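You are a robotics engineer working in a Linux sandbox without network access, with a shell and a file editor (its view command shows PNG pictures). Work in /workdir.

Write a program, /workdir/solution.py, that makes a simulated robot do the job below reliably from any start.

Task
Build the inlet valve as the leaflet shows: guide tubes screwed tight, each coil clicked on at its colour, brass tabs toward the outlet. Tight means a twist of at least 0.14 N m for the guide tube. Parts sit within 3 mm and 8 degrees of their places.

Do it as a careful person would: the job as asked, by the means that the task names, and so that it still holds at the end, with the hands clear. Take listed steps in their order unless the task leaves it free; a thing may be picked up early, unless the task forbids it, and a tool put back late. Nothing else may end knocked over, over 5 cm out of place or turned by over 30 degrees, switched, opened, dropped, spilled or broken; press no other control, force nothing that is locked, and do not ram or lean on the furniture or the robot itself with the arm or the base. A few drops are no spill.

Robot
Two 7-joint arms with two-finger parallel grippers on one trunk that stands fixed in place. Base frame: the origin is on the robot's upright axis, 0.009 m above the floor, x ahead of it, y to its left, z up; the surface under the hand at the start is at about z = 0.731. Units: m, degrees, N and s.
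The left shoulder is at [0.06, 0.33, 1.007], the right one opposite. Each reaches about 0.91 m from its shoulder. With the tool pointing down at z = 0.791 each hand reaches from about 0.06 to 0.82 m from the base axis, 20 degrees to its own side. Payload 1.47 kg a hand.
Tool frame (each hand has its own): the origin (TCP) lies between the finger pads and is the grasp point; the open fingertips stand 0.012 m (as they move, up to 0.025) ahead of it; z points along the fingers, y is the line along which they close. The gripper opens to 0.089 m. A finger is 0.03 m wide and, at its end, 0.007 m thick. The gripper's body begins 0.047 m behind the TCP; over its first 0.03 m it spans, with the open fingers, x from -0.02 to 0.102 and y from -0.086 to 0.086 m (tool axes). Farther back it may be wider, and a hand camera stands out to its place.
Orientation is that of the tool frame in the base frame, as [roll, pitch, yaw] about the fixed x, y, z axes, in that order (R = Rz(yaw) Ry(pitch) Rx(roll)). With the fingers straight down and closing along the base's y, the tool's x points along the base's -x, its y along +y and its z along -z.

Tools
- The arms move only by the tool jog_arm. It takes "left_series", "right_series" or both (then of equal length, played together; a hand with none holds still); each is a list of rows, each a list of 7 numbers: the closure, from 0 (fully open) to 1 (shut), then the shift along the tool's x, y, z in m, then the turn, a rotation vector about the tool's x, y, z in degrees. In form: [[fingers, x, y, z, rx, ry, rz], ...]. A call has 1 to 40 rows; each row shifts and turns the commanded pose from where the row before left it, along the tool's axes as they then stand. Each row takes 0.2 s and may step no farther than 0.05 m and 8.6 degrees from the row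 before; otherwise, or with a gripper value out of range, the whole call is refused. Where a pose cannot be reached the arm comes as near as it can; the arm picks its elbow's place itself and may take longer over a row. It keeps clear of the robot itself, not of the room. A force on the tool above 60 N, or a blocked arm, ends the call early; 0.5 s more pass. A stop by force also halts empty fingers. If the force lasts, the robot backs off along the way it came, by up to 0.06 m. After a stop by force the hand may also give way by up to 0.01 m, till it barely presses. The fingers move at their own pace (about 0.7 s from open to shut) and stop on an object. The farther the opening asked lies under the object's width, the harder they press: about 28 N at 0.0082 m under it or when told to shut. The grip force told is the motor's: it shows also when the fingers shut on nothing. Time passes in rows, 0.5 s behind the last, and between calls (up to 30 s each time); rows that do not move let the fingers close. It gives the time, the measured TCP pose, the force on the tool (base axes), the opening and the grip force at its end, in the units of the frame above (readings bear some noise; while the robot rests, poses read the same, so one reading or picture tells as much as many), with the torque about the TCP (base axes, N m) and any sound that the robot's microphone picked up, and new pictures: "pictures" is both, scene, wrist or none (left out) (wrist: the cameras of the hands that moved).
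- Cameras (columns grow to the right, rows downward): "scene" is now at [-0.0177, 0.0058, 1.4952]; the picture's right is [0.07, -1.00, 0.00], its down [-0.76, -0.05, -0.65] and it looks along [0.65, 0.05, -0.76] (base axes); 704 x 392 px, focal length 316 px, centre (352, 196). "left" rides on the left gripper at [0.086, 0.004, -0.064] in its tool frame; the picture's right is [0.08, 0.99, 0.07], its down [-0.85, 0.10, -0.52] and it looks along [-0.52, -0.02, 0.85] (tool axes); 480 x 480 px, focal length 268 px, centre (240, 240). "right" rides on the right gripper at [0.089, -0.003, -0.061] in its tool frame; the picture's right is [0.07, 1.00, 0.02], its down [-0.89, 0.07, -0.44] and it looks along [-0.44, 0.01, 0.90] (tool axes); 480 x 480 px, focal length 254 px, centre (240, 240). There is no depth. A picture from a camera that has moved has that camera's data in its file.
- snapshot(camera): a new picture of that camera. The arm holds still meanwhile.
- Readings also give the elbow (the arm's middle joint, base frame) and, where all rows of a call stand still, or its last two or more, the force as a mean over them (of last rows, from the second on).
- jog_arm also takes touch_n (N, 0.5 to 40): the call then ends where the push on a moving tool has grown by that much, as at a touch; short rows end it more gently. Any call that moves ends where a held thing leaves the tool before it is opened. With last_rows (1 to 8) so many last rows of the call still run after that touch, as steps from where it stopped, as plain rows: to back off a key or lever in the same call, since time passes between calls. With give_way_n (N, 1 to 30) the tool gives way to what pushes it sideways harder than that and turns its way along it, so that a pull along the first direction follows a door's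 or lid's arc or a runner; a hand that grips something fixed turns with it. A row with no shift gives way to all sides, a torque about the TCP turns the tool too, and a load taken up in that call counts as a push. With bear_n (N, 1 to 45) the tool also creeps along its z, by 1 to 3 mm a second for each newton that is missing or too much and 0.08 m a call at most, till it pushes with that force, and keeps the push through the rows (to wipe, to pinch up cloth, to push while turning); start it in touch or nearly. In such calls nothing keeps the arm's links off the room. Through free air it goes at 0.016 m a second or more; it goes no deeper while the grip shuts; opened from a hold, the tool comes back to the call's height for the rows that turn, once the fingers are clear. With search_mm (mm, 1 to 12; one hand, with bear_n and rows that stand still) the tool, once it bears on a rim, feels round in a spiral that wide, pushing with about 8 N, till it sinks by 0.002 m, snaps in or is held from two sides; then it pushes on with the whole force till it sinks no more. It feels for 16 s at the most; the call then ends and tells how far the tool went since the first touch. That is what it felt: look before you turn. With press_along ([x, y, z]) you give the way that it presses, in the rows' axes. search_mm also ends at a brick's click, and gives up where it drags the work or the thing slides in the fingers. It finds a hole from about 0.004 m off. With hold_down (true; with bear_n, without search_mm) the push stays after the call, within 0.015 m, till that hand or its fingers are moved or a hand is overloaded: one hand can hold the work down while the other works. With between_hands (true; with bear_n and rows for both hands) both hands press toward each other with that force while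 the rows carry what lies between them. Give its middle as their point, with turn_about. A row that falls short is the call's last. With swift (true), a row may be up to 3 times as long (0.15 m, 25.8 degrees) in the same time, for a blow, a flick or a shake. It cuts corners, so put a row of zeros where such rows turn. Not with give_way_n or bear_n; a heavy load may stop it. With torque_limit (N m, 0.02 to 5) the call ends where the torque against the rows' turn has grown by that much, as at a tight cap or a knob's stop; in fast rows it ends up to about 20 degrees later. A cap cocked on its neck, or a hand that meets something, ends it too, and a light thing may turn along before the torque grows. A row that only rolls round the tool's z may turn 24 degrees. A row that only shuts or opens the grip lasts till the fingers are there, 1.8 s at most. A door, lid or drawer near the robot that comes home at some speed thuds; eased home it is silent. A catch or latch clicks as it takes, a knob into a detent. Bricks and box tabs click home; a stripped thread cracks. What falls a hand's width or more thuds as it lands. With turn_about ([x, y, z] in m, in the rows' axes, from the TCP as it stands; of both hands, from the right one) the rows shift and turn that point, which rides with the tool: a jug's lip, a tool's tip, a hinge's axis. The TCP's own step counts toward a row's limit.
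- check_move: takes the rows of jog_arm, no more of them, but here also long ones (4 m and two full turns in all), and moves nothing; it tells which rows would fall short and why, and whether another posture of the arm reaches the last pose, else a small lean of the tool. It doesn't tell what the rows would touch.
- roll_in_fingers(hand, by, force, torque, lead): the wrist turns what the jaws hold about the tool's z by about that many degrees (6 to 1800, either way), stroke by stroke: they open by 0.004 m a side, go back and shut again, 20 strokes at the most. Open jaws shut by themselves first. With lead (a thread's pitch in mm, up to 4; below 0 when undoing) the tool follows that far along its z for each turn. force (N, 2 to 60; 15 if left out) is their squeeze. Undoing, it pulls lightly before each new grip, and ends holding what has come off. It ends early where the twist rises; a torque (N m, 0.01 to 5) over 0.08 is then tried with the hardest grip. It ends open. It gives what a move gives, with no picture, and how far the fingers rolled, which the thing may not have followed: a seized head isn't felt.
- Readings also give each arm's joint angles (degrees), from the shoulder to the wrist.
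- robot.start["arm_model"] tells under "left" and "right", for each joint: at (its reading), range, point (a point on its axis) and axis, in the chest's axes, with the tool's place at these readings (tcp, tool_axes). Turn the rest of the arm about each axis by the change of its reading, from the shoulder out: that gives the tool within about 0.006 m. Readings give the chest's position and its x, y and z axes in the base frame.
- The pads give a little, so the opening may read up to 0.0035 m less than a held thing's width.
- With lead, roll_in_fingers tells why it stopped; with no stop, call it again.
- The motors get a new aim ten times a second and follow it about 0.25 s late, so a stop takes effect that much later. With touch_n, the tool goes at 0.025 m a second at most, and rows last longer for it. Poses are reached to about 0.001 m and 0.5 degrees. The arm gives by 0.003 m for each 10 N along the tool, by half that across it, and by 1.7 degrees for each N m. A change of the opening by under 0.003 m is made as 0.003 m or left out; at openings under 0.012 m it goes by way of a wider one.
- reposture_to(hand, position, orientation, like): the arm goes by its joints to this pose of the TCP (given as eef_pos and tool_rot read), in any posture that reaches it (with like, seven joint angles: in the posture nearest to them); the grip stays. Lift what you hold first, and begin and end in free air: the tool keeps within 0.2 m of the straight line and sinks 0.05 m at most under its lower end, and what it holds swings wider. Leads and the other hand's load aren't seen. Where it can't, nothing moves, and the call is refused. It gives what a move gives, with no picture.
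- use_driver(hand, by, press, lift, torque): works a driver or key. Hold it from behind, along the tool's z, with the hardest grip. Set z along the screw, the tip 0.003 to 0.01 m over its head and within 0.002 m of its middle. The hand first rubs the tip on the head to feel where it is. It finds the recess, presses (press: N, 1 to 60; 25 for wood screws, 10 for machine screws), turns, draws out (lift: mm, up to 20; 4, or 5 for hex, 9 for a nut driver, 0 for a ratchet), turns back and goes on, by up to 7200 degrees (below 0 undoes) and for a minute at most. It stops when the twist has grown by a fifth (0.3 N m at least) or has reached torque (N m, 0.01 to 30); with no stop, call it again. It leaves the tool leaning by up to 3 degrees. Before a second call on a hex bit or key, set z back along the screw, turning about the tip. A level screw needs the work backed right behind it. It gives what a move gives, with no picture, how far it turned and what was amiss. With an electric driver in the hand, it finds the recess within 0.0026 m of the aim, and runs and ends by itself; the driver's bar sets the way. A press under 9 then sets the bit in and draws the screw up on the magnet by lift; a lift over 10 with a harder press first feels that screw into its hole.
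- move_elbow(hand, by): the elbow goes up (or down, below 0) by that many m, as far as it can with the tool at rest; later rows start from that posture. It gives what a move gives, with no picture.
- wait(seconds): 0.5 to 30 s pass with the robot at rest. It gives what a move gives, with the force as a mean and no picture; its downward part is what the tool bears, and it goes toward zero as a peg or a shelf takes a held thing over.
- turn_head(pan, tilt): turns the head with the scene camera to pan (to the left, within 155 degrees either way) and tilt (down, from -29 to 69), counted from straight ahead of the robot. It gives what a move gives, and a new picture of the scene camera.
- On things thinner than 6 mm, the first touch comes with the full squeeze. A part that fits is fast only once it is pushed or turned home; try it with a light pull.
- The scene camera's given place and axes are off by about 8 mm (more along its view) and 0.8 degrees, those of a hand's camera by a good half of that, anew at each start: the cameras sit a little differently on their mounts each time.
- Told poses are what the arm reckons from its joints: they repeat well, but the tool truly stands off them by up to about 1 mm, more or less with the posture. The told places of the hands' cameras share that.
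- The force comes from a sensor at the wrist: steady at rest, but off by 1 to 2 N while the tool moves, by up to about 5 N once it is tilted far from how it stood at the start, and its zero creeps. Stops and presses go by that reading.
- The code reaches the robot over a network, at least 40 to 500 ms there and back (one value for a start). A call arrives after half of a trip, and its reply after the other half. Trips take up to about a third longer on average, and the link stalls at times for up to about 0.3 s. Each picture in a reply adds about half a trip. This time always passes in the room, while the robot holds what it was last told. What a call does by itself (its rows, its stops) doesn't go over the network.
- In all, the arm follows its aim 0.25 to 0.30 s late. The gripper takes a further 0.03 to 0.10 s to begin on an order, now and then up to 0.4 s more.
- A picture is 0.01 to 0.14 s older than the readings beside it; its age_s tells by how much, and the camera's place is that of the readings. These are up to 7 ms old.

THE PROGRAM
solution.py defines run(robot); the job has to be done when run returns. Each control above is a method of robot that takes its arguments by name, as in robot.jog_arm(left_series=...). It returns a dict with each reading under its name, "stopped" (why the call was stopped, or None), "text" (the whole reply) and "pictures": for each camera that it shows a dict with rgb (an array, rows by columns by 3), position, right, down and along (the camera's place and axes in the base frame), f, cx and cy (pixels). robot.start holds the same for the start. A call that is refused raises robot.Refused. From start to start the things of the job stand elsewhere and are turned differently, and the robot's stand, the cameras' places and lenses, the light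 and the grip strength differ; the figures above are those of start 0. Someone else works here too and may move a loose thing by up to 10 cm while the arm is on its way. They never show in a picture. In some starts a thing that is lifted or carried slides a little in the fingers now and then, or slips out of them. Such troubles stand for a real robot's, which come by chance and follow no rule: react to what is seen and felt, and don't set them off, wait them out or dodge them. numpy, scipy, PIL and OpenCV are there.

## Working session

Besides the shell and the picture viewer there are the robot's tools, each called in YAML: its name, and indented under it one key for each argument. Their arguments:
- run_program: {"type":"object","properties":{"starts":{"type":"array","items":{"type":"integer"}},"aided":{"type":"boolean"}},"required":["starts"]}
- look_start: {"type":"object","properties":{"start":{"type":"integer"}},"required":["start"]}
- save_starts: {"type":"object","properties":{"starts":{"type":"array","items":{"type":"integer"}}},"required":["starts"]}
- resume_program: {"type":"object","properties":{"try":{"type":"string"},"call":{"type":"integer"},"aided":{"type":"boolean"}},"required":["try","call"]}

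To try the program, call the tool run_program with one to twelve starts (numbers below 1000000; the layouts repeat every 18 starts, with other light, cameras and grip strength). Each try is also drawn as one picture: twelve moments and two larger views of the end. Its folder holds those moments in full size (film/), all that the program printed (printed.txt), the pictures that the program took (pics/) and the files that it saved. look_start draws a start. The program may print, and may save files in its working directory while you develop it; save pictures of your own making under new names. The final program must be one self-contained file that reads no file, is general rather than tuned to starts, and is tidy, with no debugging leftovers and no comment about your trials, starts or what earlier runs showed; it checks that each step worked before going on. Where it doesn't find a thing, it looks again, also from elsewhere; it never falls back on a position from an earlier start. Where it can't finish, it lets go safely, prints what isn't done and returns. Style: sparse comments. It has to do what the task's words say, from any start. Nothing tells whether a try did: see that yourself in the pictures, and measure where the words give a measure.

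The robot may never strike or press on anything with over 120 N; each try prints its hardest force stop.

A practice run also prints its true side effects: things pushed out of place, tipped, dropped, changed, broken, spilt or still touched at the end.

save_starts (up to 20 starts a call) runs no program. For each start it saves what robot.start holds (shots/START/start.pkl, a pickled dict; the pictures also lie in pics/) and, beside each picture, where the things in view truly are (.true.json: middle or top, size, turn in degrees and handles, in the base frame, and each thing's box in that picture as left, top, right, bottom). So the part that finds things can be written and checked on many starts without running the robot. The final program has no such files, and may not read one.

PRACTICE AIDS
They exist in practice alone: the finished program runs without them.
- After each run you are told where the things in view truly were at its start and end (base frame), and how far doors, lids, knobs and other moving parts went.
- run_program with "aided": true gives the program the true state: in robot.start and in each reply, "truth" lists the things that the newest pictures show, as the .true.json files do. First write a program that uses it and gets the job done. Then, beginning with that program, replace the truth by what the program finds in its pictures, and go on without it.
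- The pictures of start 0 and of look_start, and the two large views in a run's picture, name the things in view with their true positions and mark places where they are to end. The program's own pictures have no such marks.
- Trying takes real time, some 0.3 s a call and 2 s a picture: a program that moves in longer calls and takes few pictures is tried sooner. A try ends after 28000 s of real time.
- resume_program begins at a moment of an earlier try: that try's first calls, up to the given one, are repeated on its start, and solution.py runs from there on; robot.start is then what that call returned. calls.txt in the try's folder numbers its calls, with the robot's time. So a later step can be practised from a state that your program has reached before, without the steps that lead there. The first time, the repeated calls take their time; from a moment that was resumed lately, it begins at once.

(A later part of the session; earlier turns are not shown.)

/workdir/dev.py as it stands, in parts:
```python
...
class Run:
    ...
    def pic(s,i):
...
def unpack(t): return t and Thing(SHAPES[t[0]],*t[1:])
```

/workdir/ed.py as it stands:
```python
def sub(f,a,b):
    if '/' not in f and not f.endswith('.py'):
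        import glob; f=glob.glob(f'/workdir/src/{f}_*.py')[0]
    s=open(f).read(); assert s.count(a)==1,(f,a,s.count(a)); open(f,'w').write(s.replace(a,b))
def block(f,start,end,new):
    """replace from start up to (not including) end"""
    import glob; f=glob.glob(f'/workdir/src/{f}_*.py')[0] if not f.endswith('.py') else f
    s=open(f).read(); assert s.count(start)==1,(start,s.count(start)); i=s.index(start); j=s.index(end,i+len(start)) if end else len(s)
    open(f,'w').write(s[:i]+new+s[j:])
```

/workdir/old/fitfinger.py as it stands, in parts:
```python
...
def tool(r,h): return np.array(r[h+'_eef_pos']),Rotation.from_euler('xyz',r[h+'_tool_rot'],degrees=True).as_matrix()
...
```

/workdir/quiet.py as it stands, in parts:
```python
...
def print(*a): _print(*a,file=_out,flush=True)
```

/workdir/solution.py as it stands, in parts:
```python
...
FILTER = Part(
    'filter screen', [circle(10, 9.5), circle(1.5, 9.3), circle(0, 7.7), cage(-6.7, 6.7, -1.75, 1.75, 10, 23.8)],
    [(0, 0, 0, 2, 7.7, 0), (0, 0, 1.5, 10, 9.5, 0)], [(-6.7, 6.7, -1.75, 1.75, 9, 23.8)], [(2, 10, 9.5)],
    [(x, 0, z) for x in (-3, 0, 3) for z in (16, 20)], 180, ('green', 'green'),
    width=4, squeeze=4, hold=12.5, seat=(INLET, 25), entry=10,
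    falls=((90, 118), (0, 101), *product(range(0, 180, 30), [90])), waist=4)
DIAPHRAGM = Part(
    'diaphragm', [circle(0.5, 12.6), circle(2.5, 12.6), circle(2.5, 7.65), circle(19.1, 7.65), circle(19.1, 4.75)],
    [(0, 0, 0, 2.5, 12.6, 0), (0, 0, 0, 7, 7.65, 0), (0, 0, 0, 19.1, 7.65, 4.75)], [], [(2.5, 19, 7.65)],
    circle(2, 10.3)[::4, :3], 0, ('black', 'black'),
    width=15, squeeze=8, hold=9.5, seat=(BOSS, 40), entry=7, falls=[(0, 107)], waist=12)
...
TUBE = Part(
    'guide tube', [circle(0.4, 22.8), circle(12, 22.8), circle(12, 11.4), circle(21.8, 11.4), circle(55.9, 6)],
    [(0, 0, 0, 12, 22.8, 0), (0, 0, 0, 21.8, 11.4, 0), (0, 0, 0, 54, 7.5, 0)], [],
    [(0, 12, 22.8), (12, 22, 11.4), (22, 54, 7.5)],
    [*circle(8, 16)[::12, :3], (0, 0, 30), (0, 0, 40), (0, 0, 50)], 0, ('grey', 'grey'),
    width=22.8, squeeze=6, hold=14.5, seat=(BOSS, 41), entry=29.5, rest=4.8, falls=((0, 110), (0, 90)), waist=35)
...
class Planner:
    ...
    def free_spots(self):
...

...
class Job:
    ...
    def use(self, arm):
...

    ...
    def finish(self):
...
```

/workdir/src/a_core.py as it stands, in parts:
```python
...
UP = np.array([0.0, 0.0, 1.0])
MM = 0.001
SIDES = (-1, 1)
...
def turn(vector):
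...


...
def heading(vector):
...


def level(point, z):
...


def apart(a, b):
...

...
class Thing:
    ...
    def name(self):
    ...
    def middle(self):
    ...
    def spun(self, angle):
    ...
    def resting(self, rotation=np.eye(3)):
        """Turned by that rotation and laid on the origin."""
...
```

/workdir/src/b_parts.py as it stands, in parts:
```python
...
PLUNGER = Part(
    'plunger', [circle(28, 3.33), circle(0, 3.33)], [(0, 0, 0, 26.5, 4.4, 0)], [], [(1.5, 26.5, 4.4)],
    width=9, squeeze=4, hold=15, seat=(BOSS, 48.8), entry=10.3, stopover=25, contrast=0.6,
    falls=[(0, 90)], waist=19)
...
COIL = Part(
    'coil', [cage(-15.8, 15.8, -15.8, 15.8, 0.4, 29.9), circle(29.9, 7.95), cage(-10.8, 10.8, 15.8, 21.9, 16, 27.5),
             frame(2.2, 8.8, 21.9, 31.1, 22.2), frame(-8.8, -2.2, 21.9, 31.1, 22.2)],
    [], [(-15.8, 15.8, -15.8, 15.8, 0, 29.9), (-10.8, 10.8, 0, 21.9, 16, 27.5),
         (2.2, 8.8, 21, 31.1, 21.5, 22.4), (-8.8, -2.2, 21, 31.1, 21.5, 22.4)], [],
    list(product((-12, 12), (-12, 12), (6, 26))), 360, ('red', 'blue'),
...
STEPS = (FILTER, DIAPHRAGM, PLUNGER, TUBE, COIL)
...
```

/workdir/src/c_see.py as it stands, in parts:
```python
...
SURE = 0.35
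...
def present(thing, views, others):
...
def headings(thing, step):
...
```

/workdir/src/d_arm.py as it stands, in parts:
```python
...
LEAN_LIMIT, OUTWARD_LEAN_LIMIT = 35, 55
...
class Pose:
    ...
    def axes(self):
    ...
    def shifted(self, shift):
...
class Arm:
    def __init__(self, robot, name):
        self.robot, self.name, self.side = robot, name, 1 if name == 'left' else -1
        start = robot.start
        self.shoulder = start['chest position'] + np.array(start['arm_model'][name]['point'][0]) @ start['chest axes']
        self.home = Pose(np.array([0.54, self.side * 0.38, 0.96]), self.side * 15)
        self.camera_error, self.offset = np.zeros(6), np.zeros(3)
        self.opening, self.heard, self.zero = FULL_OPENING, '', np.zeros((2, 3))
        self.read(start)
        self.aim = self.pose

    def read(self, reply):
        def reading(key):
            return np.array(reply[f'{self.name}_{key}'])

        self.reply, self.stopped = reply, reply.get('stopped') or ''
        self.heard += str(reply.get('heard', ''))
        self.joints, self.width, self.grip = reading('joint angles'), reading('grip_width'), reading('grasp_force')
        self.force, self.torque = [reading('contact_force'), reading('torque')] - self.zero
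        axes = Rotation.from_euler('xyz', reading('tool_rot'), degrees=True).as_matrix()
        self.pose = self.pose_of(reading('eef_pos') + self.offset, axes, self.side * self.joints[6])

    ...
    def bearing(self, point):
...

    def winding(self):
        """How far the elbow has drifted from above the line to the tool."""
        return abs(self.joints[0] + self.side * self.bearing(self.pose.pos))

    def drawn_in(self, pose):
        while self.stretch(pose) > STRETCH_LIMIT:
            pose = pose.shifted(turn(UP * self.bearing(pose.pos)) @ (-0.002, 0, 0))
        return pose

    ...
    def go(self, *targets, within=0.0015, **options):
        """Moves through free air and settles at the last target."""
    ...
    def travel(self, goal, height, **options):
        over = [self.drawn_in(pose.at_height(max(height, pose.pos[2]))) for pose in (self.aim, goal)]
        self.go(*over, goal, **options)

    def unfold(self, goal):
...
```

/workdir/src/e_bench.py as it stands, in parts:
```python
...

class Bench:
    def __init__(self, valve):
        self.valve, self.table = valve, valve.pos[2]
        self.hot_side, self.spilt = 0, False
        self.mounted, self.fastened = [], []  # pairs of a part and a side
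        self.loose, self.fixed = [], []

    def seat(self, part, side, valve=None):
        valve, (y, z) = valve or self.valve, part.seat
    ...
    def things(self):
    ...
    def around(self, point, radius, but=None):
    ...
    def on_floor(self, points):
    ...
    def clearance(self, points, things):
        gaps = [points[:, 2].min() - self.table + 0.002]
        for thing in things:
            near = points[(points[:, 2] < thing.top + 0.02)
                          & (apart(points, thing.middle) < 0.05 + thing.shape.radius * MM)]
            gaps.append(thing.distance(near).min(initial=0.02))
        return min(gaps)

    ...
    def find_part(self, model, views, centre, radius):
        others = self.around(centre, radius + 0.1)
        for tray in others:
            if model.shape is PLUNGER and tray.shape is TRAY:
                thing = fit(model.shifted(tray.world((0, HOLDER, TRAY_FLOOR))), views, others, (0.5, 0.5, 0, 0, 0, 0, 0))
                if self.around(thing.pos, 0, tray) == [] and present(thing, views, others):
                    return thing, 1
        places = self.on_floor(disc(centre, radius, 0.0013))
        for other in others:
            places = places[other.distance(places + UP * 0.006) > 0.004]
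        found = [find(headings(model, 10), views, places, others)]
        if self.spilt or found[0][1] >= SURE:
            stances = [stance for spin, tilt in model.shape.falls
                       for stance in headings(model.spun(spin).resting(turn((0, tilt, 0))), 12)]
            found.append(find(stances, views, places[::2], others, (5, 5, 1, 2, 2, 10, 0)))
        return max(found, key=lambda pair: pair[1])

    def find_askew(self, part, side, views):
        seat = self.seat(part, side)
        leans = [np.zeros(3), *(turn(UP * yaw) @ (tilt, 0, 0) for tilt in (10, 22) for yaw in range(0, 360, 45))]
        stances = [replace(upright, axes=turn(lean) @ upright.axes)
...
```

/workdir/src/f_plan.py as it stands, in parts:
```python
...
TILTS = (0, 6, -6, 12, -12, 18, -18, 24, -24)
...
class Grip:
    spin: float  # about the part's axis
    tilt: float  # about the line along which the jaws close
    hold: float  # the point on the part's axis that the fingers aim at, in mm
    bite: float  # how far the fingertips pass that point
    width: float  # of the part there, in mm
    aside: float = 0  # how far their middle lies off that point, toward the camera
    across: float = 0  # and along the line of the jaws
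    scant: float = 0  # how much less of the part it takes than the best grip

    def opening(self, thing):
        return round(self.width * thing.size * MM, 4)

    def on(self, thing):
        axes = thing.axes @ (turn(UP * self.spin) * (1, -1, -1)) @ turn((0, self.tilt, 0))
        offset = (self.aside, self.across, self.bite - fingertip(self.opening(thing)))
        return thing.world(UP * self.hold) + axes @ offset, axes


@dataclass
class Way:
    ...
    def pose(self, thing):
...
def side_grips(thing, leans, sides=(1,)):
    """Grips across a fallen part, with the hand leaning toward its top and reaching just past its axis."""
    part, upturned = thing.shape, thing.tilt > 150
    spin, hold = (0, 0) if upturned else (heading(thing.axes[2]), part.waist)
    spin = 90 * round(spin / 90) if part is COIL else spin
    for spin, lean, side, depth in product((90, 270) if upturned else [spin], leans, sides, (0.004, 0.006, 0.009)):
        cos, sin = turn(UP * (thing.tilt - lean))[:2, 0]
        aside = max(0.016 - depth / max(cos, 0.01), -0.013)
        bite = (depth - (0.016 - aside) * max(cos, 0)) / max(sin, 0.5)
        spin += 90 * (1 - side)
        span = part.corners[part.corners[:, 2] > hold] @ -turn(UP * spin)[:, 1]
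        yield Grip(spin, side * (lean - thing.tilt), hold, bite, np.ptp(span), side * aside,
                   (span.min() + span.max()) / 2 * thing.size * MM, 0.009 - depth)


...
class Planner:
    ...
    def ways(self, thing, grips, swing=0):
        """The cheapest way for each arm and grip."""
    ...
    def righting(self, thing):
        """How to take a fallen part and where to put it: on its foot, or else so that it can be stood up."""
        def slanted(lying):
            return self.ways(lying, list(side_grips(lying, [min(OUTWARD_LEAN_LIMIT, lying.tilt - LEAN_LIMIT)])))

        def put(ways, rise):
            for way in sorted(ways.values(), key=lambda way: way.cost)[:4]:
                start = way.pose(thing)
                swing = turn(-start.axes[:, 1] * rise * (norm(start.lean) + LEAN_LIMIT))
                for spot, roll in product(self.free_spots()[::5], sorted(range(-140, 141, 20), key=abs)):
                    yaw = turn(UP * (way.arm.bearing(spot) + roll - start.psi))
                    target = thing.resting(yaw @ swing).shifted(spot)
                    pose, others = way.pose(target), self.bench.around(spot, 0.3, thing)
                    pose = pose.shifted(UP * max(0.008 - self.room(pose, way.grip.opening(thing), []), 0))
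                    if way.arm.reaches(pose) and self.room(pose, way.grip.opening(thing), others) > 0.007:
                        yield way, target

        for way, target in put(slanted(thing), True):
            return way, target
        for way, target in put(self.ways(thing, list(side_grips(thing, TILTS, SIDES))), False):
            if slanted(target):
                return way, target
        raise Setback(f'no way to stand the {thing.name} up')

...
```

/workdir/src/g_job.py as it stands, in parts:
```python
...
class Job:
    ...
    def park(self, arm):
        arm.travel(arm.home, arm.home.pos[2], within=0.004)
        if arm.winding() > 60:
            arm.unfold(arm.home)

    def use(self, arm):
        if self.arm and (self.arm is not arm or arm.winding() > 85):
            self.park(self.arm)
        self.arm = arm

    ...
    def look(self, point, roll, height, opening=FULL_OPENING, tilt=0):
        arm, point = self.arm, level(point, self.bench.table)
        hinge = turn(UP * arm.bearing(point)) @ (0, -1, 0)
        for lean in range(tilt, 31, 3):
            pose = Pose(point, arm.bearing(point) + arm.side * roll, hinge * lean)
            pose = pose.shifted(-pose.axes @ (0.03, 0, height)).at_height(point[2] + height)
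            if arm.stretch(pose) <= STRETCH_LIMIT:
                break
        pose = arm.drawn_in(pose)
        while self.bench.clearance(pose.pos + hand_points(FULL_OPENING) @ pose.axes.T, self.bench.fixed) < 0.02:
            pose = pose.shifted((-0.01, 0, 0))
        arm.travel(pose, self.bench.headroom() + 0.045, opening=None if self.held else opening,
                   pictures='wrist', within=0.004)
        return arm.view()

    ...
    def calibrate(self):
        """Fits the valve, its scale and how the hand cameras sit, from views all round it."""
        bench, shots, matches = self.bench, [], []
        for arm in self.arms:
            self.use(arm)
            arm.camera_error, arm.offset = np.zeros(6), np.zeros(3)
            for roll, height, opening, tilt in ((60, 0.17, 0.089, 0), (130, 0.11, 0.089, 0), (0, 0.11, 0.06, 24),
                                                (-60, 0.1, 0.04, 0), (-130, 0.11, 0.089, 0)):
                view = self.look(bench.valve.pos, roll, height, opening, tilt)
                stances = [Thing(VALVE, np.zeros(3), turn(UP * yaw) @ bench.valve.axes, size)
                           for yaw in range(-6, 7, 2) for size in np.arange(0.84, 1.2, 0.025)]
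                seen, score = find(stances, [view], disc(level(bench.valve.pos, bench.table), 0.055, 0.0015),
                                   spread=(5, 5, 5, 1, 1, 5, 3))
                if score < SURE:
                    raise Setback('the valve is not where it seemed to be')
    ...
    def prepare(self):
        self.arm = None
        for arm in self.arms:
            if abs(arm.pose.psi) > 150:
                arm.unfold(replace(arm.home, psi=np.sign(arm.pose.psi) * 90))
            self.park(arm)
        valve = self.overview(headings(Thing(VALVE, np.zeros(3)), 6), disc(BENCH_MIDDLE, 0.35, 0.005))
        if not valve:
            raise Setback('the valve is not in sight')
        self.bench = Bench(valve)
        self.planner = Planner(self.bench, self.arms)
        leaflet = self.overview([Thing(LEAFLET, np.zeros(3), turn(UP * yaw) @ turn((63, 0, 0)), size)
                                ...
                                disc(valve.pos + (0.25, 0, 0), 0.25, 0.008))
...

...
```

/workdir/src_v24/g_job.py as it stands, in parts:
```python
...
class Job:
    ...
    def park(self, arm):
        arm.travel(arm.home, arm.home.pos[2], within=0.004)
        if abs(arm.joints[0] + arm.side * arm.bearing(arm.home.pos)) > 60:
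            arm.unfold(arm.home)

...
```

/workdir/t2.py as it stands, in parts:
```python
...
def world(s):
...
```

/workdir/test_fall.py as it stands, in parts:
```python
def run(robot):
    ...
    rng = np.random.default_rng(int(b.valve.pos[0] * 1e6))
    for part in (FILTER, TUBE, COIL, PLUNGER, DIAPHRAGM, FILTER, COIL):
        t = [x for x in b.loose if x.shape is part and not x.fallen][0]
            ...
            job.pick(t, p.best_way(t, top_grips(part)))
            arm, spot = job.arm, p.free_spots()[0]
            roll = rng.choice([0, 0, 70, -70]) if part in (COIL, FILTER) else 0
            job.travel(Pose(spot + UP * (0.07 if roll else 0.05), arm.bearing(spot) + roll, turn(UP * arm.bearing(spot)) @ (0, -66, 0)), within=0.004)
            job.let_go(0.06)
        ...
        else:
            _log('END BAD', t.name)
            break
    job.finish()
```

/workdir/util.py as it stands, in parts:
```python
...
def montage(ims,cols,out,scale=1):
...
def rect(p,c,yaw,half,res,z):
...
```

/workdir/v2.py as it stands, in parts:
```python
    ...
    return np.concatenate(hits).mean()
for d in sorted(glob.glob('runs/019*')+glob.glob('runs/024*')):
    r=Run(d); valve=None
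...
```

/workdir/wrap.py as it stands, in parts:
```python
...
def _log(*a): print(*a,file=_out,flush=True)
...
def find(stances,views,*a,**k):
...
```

View /workdir/pics/a.png

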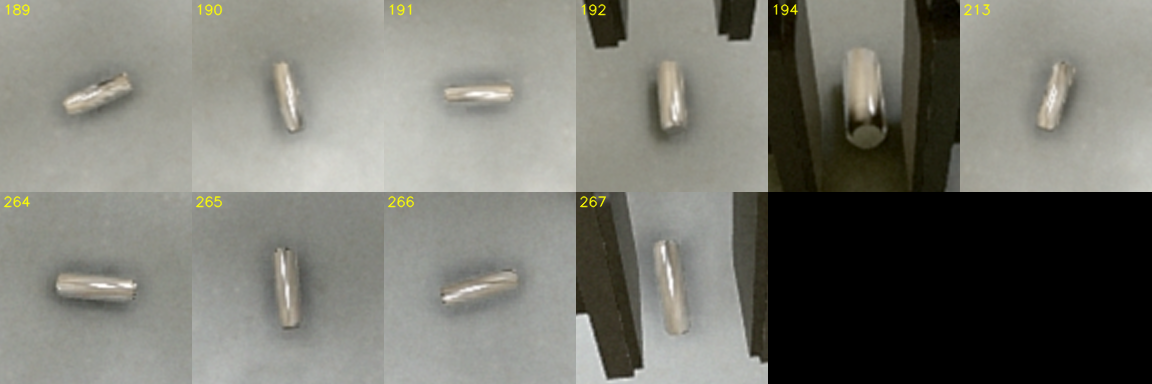

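View /workdir/runs/025_start136/film.png

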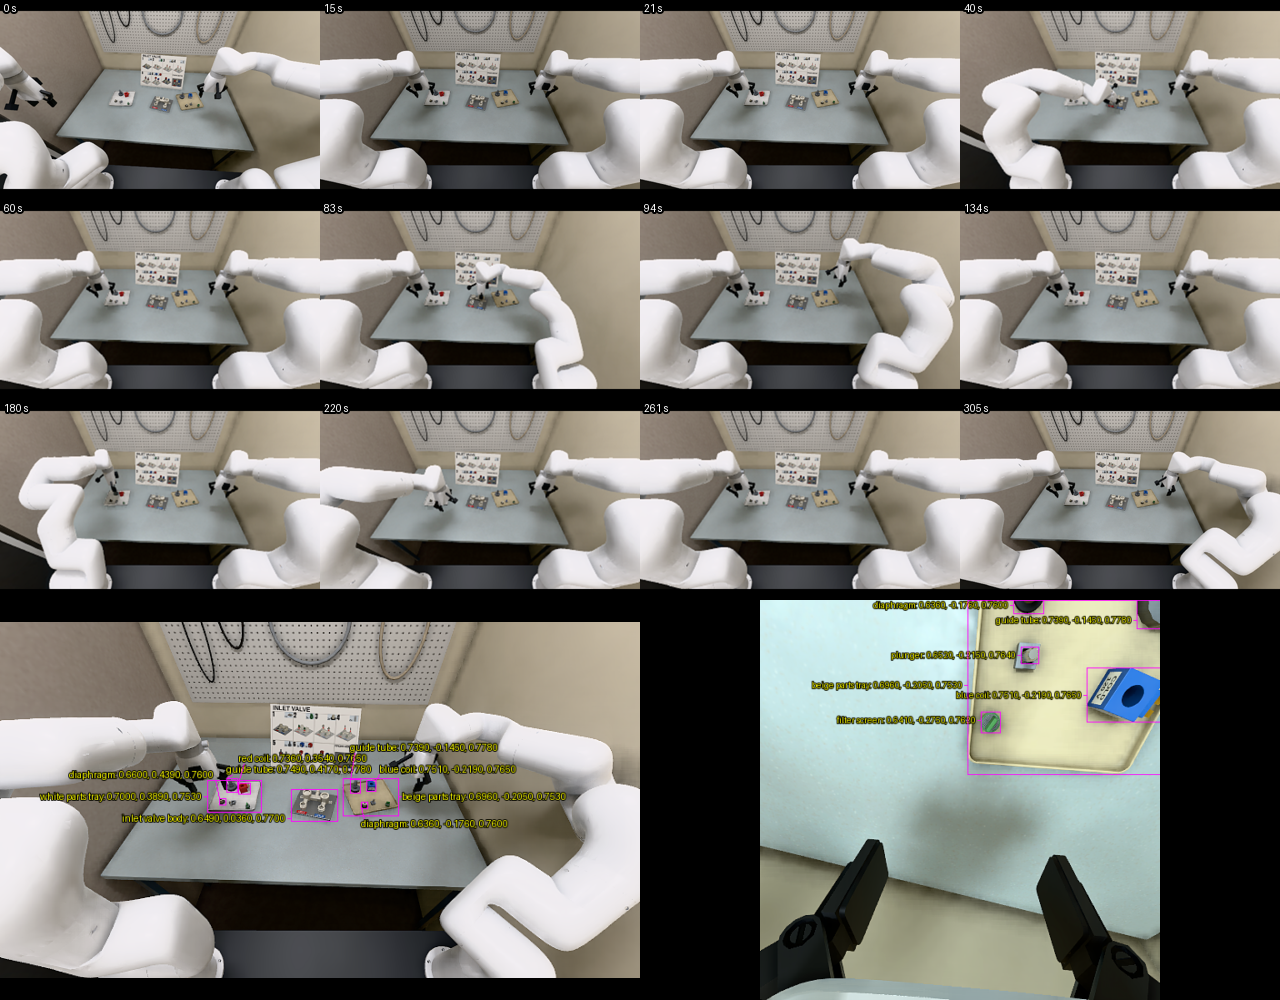

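```bash
cd /workdir && cat > v1.py <<'E'
from dev import *
from util import rect,grid
ims={}
for d in sorted(glob.glob('runs/019*')+glob.glob('runs/024*')):
    st=int(d.split('start')[1])
    if st%18 in ims: continue
    r=Run(d); i=[i for i,c in sorted(r.files) if c=='scene'][-1]; cam,p=r.pic(i)
    im=rect(p,(0.62,0),-90,0.9,0.0045,0.74)[100:300].copy()
    for y in (-0.6,-0.5,0.5,0.6): im[::3,int(200-y/0.0045)]=(255,0,0)
    cv2.putText(im,str(st%18),(190,190),0,0.6,(255,255,0),2); ims[st%18]=im
montage([ims[k] for k in sorted(ims)],3,'pics/a.png')
E
rm -f pics/a.png; python v1.py
```

```text
(no output)
```

View /workdir/pics/a.png

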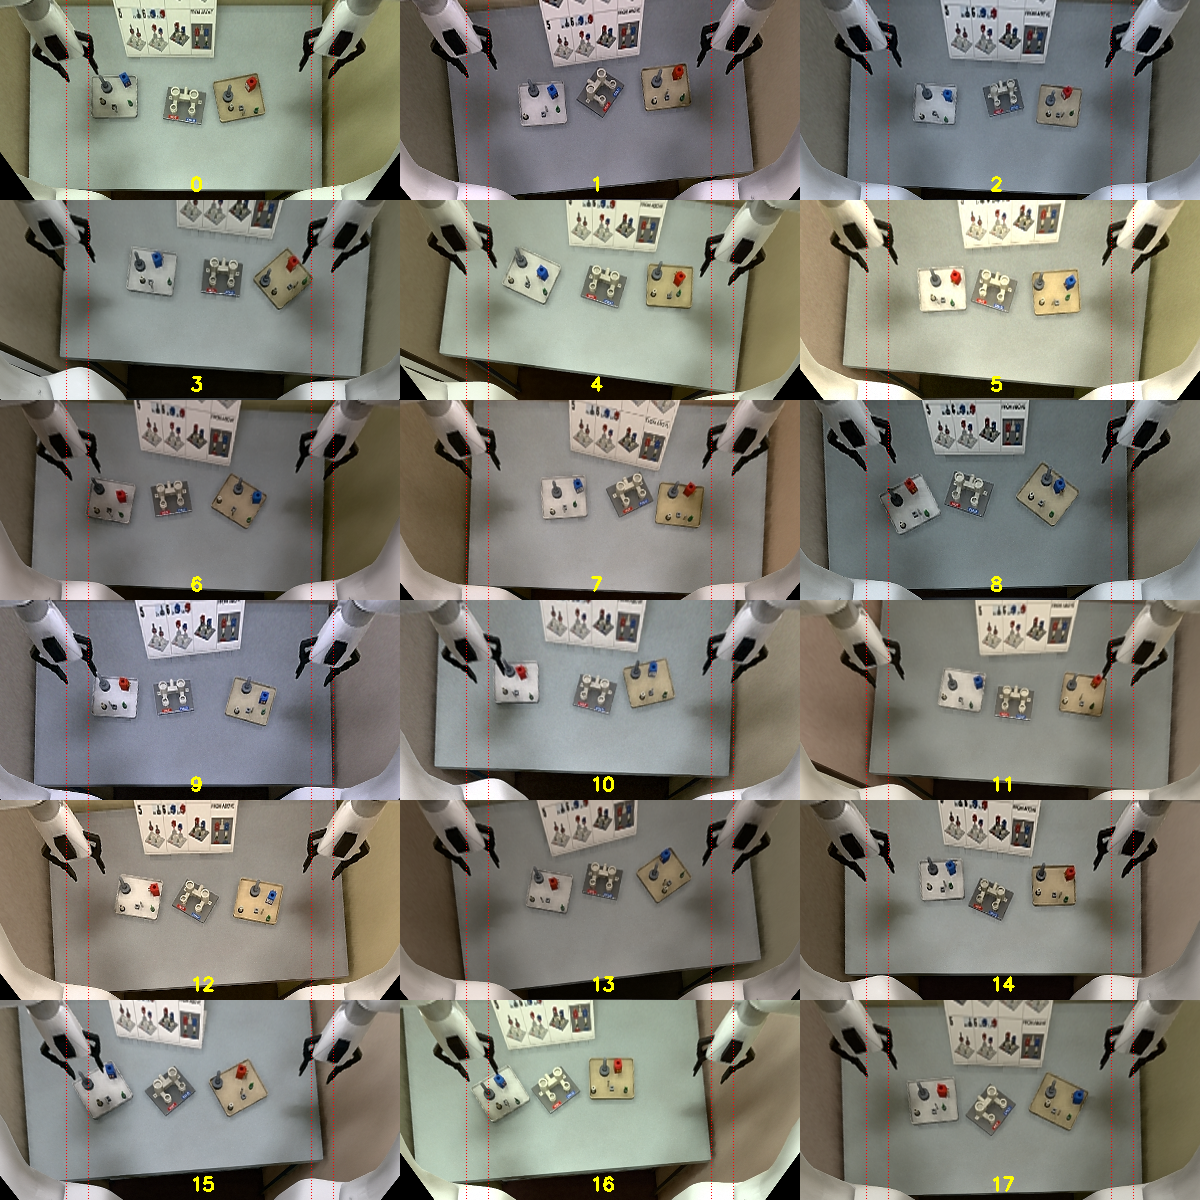

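```bash
cd /workdir && cat > elb.py <<'E'
from dev import *
for d in sorted(sum([glob.glob(f'runs/{int(a):03d}_*') for a in sys.argv[1:]],[])):
    r=Run(d); L=[unpack(t) for k,w,t,q,V in r.events if t and t[0]=='leaflet'][-1]; X=L.axes[:,0]; o=[]
    who={int(l.split()[0]):l.split()[2] for l in open(d+'/out.txt') if l[0].isdigit()}
    for h in ('left','right'):
        E=[(0.65-abs((R[h+'_elbow']-L.pos)@X),i,R[h+'_elbow'][1]) for i,(n,k,R) in enumerate(r.calls) if not isinstance(R,str) and h+'_elbow' in R]
        T=[(0.65-abs((R[h+'_eef_pos']-L.pos)@X),i) for i,(n,k,R) in enumerate(r.calls) if not isinstance(R,str) and h+'_elbow' in R]
        g,i,y=min(E[6:]); o.append(f"{h[0]} start {E[0][0]:.2f} min {g:.2f} y {y:.2f} {who.get(i,'')[-14:]:14} tcp {min(T[6:])[0]:.2f}")
    print(d[-3:],int(d[-3:])%18,*o)
E
python elb.py 19 24
```

```text
114 6 l start 0.41 min 0.44 y 0.39 pick.feel      tcp 0.30 r start 0.09 min 0.12 y -0.34 er.use.park.go tcp 0.16
115 7 l start 0.47 min 0.38 y 0.34 r.scan.look.go tcp 0.28 r start 0.03 min 0.20 y -0.38 ecover.look.go tcp 0.26
116 8 l start 0.23 min 0.37 y 0.37 ecover.look.go tcp 0.29 r start 0.18 min 0.20 y -0.36 r.scan.look.go tcp 0.18
117 9 l start 0.24 min 0.23 y 0.38 r.scan.look.go tcp 0.24 r start 0.34 min 0.31 y -0.38 r.scan.look.go tcp 0.28
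121 13 l start 0.10 min 0.15 y 0.34 te.use.park.go tcp 0.22 r start 0.36 min 0.43 y -0.36 r.scan.look.go tcp 0.32
123 15 l start 0.44 min 0.53 y 0.16 pick.feel      tcp 0.29 r start 0.09 min 0.01 y -0.34                tcp 0.04
124 16 l start 0.31 min 0.41 y 0.40 ecover.look.go tcp 0.36 r start 0.19 min 0.17 y -0.34 ck.use.park.go tcp 0.09
125 17 l start 0.36 min 0.26 y 0.43 er.use.park.go tcp 0.29 r start 0.20 min 0.23 y -0.38 pick.feel      tcp 0.25
126 0 l start 0.34 min 0.40 y 0.39 r.scan.look.go tcp 0.35 r start 0.10 min 0.17 y -0.34 ecover.look.go tcp 0.13
127 1 l start 0.19 min 0.23 y 0.34 te.use.park.go tcp 0.25 r start 0.28 min 0.35 y -0.38 r.scan.look.go tcp 0.29
128 2 l start 0.29 min 0.35 y 0.35 r.scan.look.go tcp 0.30 r start 0.16 min 0.24 y -0.36 ecover.look.go tcp 0.24
129 3 l start 0.38 min 0.26 y 0.37 r.scan.look.go tcp 0.22 r start 0.09 min 0.28 y -0.39 r.scan.look.go tcp 0.27
130 4 l start 0.36 min 0.26 y 0.40 h.scan.look.go tcp 0.23 r start 0.16 min 0.16 y -0.48 pick           tcp 0.26
131 5 l start 0.17 min 0.19 y 0.36 r.scan.look.go tcp 0.19 r start 0.31 min 0.38 y -0.36 pick.feel      tcp 0.35
132 6 l start 0.43 min 0.46 y 0.37 pick.feel      tcp 0.30 r start 0.03 min 0.11 y -0.34 er.use.park.go tcp 0.16
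133 7 l start 0.44 min 0.35 y 0.34 r.scan.look.go tcp 0.26 r start 0.06 min 0.21 y -0.40 pick.feel      tcp 0.25
134 8 l start 0.29 min 0.36 y 0.37 ecover.look.go tcp 0.29 r start 0.22 min 0.19 y -0.37 r.scan.look.go tcp 0.18
135 9 l start 0.22 min 0.24 y 0.38 r.scan.look.go tcp 0.23 r start 0.33 min 0.31 y -0.38 r.scan.look.go tcp 0.28
136 10 l start 0.48 min 0.34 y 0.42 r.scan.look.go tcp 0.26 r start 0.08 min 0.07 y -0.45 h.scan.look.go tcp 0.19
137 11 l start 0.28 min 0.15 y 0.36 ecover.look.go tcp 0.15 r start 0.28 min 0.35 y -0.43 pick.feel      tcp 0.35
138 12 l start 0.25 min 0.10 y 0.58 h.scan.look.go tcp 0.27 r start 0.12 min 0.08 y -0.54 h.scan.look.go tcp 0.23
139 13 l start 0.18 min 0.17 y 0.34 te.use.park.go tcp 0.24 r start 0.30 min 0.40 y -0.36 r.scan.look.go tcp 0.30
140 14 l start 0.52 min 0.42 y 0.37 r.scan.look.go tcp 0.38 r start 0.22 min 0.13 y -0.38 r.scan.look.go tcp 0.17
141 15 l start 0.56 min 0.37 y 0.58 sh.use.park.go tcp 0.33 r start 0.05 min 0.01 y -0.34 insert.go      tcp 0.03
```

```bash
cd /workdir && python - <<'E'
from ed import *
sub('e',"""                if self.around(thing.pos, 0, tray) == [] and present(thing, views, others):""",
 """                if all(apart(other.pos, thing.pos) > 0.005 for other in others) and present(thing, views, others):""")
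sub('e',"""                       for stance in headings(model.spun(spin).resting(turn((0, tilt, 0))), 12)]
            found.append(find(stances, views, places[::2], others, (5, 5, 1, 2, 2, 10, 0)))
        return max(found, key=lambda pair: pair[1])
""","""                       for stance in headings(model.spun(spin).resting(turn((0, tilt, 0))), 12)
                       if model.shape is not PLUNGER or stance.axes[0, 2] < 0]
            fallen, merit = find(stances, views, places[::2], others, (5, 5, 0.3, 1, 1, 10, 0))
            if merit > score:
                return fallen, merit + 0.05
        return thing, score
""")
sub('e',"""        found = [find(headings(model, 10), views, places, others)]
        if self.spilt or found[0][1] >= SURE:
""","""        thing, score = find(headings(model, 10), views, places, others)
        if self.spilt or score >= 0.6 * SURE:
""")
sub('e',"""        gaps = [points[:, 2].min() - self.table + 0.002]
""","""        gaps = [points[:, 2].min() - self.table + 0.002, HALF_WIDTH - np.abs(points[:, 1] - self.middle).max()]
""")
sub('e',"class Bench:","HALF_WIDTH = 0.57  # free of walls on either side of the valve\n\n\nclass Bench:")
sub('e',"self.valve, self.table = valve, valve.pos[2]","self.valve, self.middle, self.table = valve, *valve.pos[1:]")
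# arm
sub('d',"np.array([0.54, self.side * 0.38, 0.96])","np.array([0.54, self.side * 0.33, 0.96])")
block('d',"    def winding(self):","    def drawn_in","")
sub('d',"""        self.go(*over, goal, **options)
""","""        self.tuck_elbow()
        self.go(*over, goal, **options)

    def tuck_elbow(self):
        \"\"\"The elbow drifts sideways as the wrist rolls; this brings it back over the line to the tool.\"\"\"
        outward = self.side * (self.elbow - self.shoulder) @ turn(UP * self.bearing(self.pose.pos))[:, 1]
        if not -0.1 < outward < 0.04 and norm(self.pose.lean) < LEAN_LIMIT - 1:
            with suppress(self.robot.Refused):
                self.read(self.robot.move_elbow(hand=self.name, by=0.15))
                self.aim = self.pose
""")
sub('d',"""        self.force, self.torque = [reading""","""        self.elbow = reading('elbow')
        self.force, self.torque = [reading""")
sub('g',"        if arm.winding() > 60:\n","        if abs(arm.joints[0] + arm.side * arm.bearing(arm.home.pos)) > 60:\n")
sub('g',"(self.arm is not arm or arm.winding() > 85)","(self.arm is not arm or abs(arm.joints[0]) > 120)")
sub('g',"""        arm, point = self.arm, level(point, self.bench.table)
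""","""        arm, point = self.arm, level(point, self.bench.table)
        point[1] = self.bench.middle + np.clip(point[1] - self.bench.middle, 0.17 - HALF_WIDTH, HALF_WIDTH - 0.17)
""")
sub('g',"""        self.bench = Bench(valve)
""","""        for arm in self.arms:
            arm.home = replace(arm.home, pos=np.where((1, 0, 1), arm.home.pos, arm.side * 0.36 + 0.3 * valve.pos[1]))
        self.bench = Bench(valve)
""")
# plan
sub('f',"""    scant: float = 0  # how much less of the part it takes than the best grip
""","""    scant: float = 0  # how much less of the part it takes than the best grip
    twist: float = 0  # a last turn about the fingers

    @property
    def axes(self):
        return turn(UP * self.spin) * (1, -1, -1) @ turn((0, self.tilt, 0)) @ turn(UP * self.twist)

    def spanning(self, thing, corners):
        span = (corners - UP * self.hold) @ self.axes[:, 1]
        return replace(self, width=np.ptp(span), across=(span.min() + span.max()) / 2 * thing.size * MM)
""")
sub('f',"""        axes = thing.axes @ (turn(UP * self.spin) * (1, -1, -1)) @ turn((0, self.tilt, 0))
        offset = (self.aside""","""        axes = thing.axes @ self.axes
        offset = (self.aside""")
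sub('f',"""        spin += 90 * (1 - side)
        span = part.corners[part.corners[:, 2] > hold] @ -turn(UP * spin)[:, 1]
        yield Grip(spin, side * (lean - thing.tilt), hold, bite, np.ptp(span), side * aside,
                   (span.min() + span.max()) / 2 * thing.size * MM, 0.009 - depth)
""",'''        grip = Grip(spin + 90 * (1 - side), side * (lean - thing.tilt), hold, bite, 0, side * aside, scant=0.009 - depth)
        yield grip.spanning(thing, part.corners[part.corners[:, 2] > hold])


def cramped_grips(thing):
    """Grips straight down on a fallen part from any side, for where it lies close to something."""
    part, height = thing.shape, thing.resting().middle[2]
    for twist, aside in product(range(0, 360, 30), (0, -0.006, 0.006, -0.012, 0.012)):
        yield Grip(heading(thing.axes[2]), -thing.tilt, part.height / 2, height - 0.0015, 0, aside,
                   scant=abs(aside) / 4 + 0.004 * bool(twist % 90), twist=twist).spanning(thing, part.corners)
''')
sub('f',"""        for way, target in put(self.ways(thing, list(side_grips(thing, TILTS, SIDES))), False):
            if slanted(target):
                return way, target
""","""        for grips in (side_grips(thing, TILTS, SIDES), cramped_grips(thing)):
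            for way, target in put(self.ways(thing, grips), False):
                if slanted(target):
                    return way, target
""")
sub('f',"list(side_grips(lying, [min(OUTWARD_LEAN_LIMIT, lying.tilt - LEAN_LIMIT)])))","side_grips(lying, [min(OUTWARD_LEAN_LIMIT, lying.tilt - LEAN_LIMIT)]))")
E
cat > t3.py <<'E'
from t2 import *
import collections
rng=np.random.default_rng(int(sys.argv[1]))
for part in STEPS:
  for spin,tilt in part.falls[:3]:
    out=collections.Counter(); t0=time.time()
    for rep in range(25):
        b,p=world(rng.integers(18)); th=[t for t in b.loose if t.shape is part]; t=th[rng.integers(len(th))]
        for q in STEPS[:STEPS.index(part)]:
            b.loose=[x for x in b.loose if x.shape is not q]; b.mounted+=[(q,-1),(q,1)]
        b.loose.remove(t)
        ok=lambda f: b.clearance(f.world(part.corners)+UP*0.002,b.things())>0.0005
        while True:
            f=replace(t,axes=np.eye(3)).spun(spin).resting(turn(UP*rng.uniform(0,360))@turn((0,tilt,0))).shifted(b.on_floor(t.pos+rng.normal(0,0.025,3)))
            if ok(f): break
        if tilt==90 and part is not COIL:
            d=np.cross(f.axes[:,2],UP)*0.001
            for k in range(rng.integers(80)):
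                if not ok(f.shifted(d)): break
                f=f.shifted(d)
        s=''
        for k in range(5):
            b.loose.append(f)
            try: way,g=p.righting(f)
            except Setback: s+='FAIL'; break
            b.loose.remove(f); P=way.pose(f); s+='S' if norm(P.lean)>40 else f'c{way.grip.twist%180}' if way.grip.hold==part.height/2 else 'L'; f=g
            if not g.fallen: break
        out[s]+=1
    print(part.name[:5],spin,tilt,dict(out),round(time.time()-t0))
E
python t3.py 0 2>&1 | cut -c1-260
```

```text
filte 90 118 {'LS': 14, 'c90S': 6, 'S': 3, 'c0S': 2} 9
filte 0 101 {'LS': 13, 'c90S': 2, 'S': 5, 'FAIL': 1, 'c0S': 1, 'c60S': 1, 'c30S': 1, 'c150S': 1} 7
filte 0 90 {'LS': 13, 'FAIL': 3, 'c90S': 4, 'c120S': 1, 'c30S': 1, 'c150S': 2, 'c0S': 1} 11
diaph 0 107 {'LS': 16, 'FAIL': 4, 'c0S': 1, 'c90S': 1, 'c120S': 1, 'S': 1, 'c30S': 1} 38
plung 0 90 {'LS': 15, 'FAIL': 4, 'c60S': 2, 'S': 2, 'c0S': 1, 'c120S': 1} 40
guide 0 110 {'S': 5, 'LS': 18, 'c0S': 1, 'c90S': 1} 25
guide 0 90 {'LS': 18, 'S': 5, 'c30S': 1, 'c0S': 1} 24
coil 0 90 {'LS': 21, 'S': 3, 'c90S': 1} 6
coil 90 90 {'S': 4, 'LS': 21} 5
coil 180 90 {'LS': 21, 'S': 3, 'FAIL': 1} 4
```

```bash
cd /workdir && python - <<'E'
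from ed import *
sub('test_fall.py',"arm, spot = job.arm, p.free_spots()[0]","arm, spot = job.arm, home.pos if part is not DIAPHRAGM else p.free_spots()[0]")
sub('test_fall.py',"(0.07 if roll else 0.05)","(0.08 if roll else 0.06)")
sub('test_fall.py',"(FILTER, TUBE, COIL, PLUNGER, DIAPHRAGM, FILTER, COIL)","(FILTER, COIL, TUBE, FILTER, DIAPHRAGM, PLUNGER)")
sub('test_fall.py',"""            _log('END BAD', t.name)
            break
    job.finish()""","""            _log('END BAD', t.name)
            break
    job.use(None)""")
E
cat src/*.py test_fall.py wrap.py > solution.py; python -c "import solution"
```

```text
(no output)
```

run_program:
  starts: [136,124,133,138]
  aided: true

```text
start 136: the program ran to its end; ended at 3735 s after 767 calls; force stops 0; side effects: iv tube1 was dropped, not set down; picture: runs/026_start136/film.png
truly, at the start (base frame, m): inlet valve body middle [0.649, 0.036, 0.77], turned -105.0 degrees; diaphragm middle [0.66, 0.439, 0.76], turned -126.0 degrees; plunger middle [0.639, 0.393, 0.764], turned 176.0 degrees; filter screen middle [0.632, 0.32, 0.762], turned -177.0 degrees; diaphragm middle [0.636, -0.176, 0.76], turned -159.0 degrees; plunger middle [0.652, -0.215, 0.764], turned -107.0 degrees; filter screen middle [0.641, -0.275, 0.762], turned 73.0 degrees; guide tube middle [0.749, 0.417, 0.778], turned -136.0 degrees; red coil middle [0.736, 0.354, 0.765], turned -155.0 degrees; guide tube middle [0.739, -0.145, 0.778], turned -47.0 degrees; blue coil middle [0.751, -0.219, 0.765], turned -92.0 degrees; beige parts tray middle [0.696, -0.205, 0.753], turned -77.0 degrees
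truly, at the end (base frame, m): inlet valve body middle [0.649, 0.036, 0.77], turned -105.0 degrees; diaphragm middle [0.66, 0.439, 0.76], turned -126.0 degrees; plunger middle [0.639, 0.393, 0.764], turned 176.0 degrees; filter screen middle [0.633, 0.32, 0.762], turned -178.0 degrees; diaphragm middle [0.635, -0.176, 0.76], turned 135.0 degrees; plunger middle [0.672, -0.211, 0.759], turned -97.0 degrees; filter screen middle [0.642, -0.274, 0.762], turned 72.0 degrees; guide tube middle [0.749, 0.417, 0.778], turned -136.0 degrees; red coil middle [0.736, 0.354, 0.765], turned -155.0 degrees; guide tube middle [0.697, -0.124, 0.784], turned -61.0 degrees; blue coil middle [0.751, -0.218, 0.765], turned -92.0 degrees; white parts tray middle [0.7, 0.389, 0.753], turned -89.0 degrees; beige parts tray middle [0.696, -0.205, 0.753], turned -77.0 degrees

start 124: the program ran to its end; ended at 2527 s after 524 calls; force stops 0; side effects: none; picture: runs/026_start124/film.png
truly, at the start (base frame, m): inlet valve body middle [0.67, 0.185, 0.771], turned -52.0 degrees; diaphragm middle [0.591, 0.438, 0.761], turned 75.0 degrees; plunger middle [0.595, 0.394, 0.765], turned 56.0 degrees; filter screen middle [0.611, 0.354, 0.763], turned -116.0 degrees; diaphragm middle [0.666, 0.014, 0.761], turned -155.0 degrees; plunger middle [0.691, -0.052, 0.765], turned 71.0 degrees; filter screen middle [0.666, -0.131, 0.763], turned 69.0 degrees; guide tube middle [0.644, 0.48, 0.779], turned -3.0 degrees; red coil middle [0.76, -0.096, 0.766], turned 99.0 degrees; guide tube middle [0.756, -0.036, 0.779], turned -48.0 degrees; blue coil middle [0.69, 0.421, 0.766], turned 143.0 degrees; beige parts tray middle [0.722, -0.068, 0.754], turned -89.0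 degrees
truly, at the end (base frame, m): inlet valve body middle [0.67, 0.185, 0.771], turned -52.0 degrees; diaphragm middle [0.591, 0.438, 0.761], turned 75.0 degrees; plunger middle [0.595, 0.394, 0.765], turned 56.0 degrees; filter screen middle [0.599, 0.377, 0.761], turned -123.0 degrees; diaphragm middle [0.666, 0.014, 0.761], turned -155.0 degrees; filter screen middle [0.666, -0.13, 0.763], turned 68.0 degrees; guide tube middle [0.749, -0.035, 0.785], turned -43.0 degrees; red coil middle [0.76, -0.095, 0.766], turned 99.0 degrees; guide tube middle [0.789, -0.016, 0.785], turned -51.0 degrees; blue coil middle [0.69, 0.421, 0.766], turned 143.0 degrees; white parts tray middle [0.648, 0.43, 0.754], turned -58.0 degrees; beige parts tray middle [0.722, -0.068, 0.754], turned -89.0 degrees

start 133: the program ran to its end; ended at 1286 s after 350 calls; force stops 0; side effects: none; picture: runs/026_start133/film.png
truly, at the start (base frame, m): inlet valve body middle [0.638, -0.129, 0.755], turned -65.0 degrees; diaphragm middle [0.563, 0.218, 0.745], turned -17.0 degrees; plunger middle [0.566, 0.164, 0.75], turned 164.0 degrees; filter screen middle [0.592, 0.117, 0.748], turned 132.0 degrees; diaphragm middle [0.534, -0.302, 0.745], turned 31.0 degrees; plunger middle [0.527, -0.372, 0.75], turned 134.0 degrees; filter screen middle [0.523, -0.398, 0.748], turned -130.0 degrees; guide tube middle [0.647, 0.198, 0.764], turned 155.0 degrees; red coil middle [0.641, -0.395, 0.751], turned 140.0 degrees; guide tube middle [0.642, -0.322, 0.764], turned 62.0 degrees; blue coil middle [0.672, 0.103, 0.751], turned -64.0 degrees; white parts tray middle [0.627, 0.165, 0.739], turned -87.0 degrees; beige parts tray middle [0.588, -0.352, 0.739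], turned -97.0 degrees
truly, at the end (base frame, m): inlet valve body middle [0.638, -0.129, 0.755], turned -65.0 degrees; diaphragm middle [0.563, 0.218, 0.745], turned -17.0 degrees; filter screen middle [0.593, 0.117, 0.748], turned 132.0 degrees; diaphragm middle [0.534, -0.302, 0.745], turned -156.0 degrees; plunger middle [0.541, -0.373, 0.74], turned -96.0 degrees; filter screen middle [0.523, -0.399, 0.748], turned -130.0 degrees; guide tube middle [0.647, 0.198, 0.764], turned 155.0 degrees; red coil middle [0.641, -0.396, 0.751], turned 140.0 degrees; guide tube middle [0.642, -0.321, 0.764], turned 59.0 degrees; blue coil middle [0.672, 0.103, 0.751], turned -64.0 degrees; beige parts tray middle [0.588, -0.352, 0.739], turned -97.0 degrees; white parts tray middle [0.627, 0.165, 0.739], turned -87.0 degrees

start 138: the program ran to its end; ended at 624 s after 149 calls; force stops 0; side effects: none; picture: runs/026_start138/film.png
truly, at the start (base frame, m): inlet valve body middle [0.622, 0.035, 0.76], turned -120.0 degrees; diaphragm middle [0.587, 0.368, 0.75], turned 9.0 degrees; plunger middle [0.598, 0.276, 0.755], turned 112.0 degrees; filter screen middle [0.582, 0.229, 0.753], turned -169.0 degrees; diaphragm middle [0.58, -0.17, 0.75], turned -7.0 degrees; plunger middle [0.565, -0.264, 0.755], turned 107.0 degrees; filter screen middle [0.537, -0.292, 0.753], turned -141.0 degrees; guide tube middle [0.678, 0.354, 0.768], turned 17.0 degrees; red coil middle [0.661, 0.222, 0.756], turned 10.0 degrees; guide tube middle [0.663, -0.233, 0.768], turned -28.0 degrees; blue coil middle [0.631, -0.305, 0.756], turned -114.0 degrees; white parts tray middle [0.639, 0.292, 0.744], turned -100.0 degrees; beige parts tray middle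 [0.618, -0.248, 0.744], turned -101.0 degrees
truly, at the end (base frame, m): inlet valve body middle [0.622, 0.035, 0.76], turned -120.0 degrees; diaphragm middle [0.587, 0.368, 0.75], turned 9.0 degrees; plunger middle [0.598, 0.276, 0.755], turned 112.0 degrees; filter screen middle [0.582, 0.229, 0.753], turned -169.0 degrees; diaphragm middle [0.58, -0.17, 0.75], turned -7.0 degrees; plunger middle [0.565, -0.264, 0.755], turned 107.0 degrees; filter screen middle [0.537, -0.293, 0.753], turned -141.0 degrees; guide tube middle [0.678, 0.354, 0.768], turned 17.0 degrees; red coil middle [0.661, 0.222, 0.756], turned 10.0 degrees; guide tube middle [0.646, -0.24, 0.756], turned -74.0 degrees; blue coil middle [0.649, -0.279, 0.756], turned -13.0 degrees; white parts tray middle [0.639, 0.292, 0.744], turned -100.0 degrees; beige parts tray middle [0.618, -0.248, 0.744], turned -101.0 degrees
```

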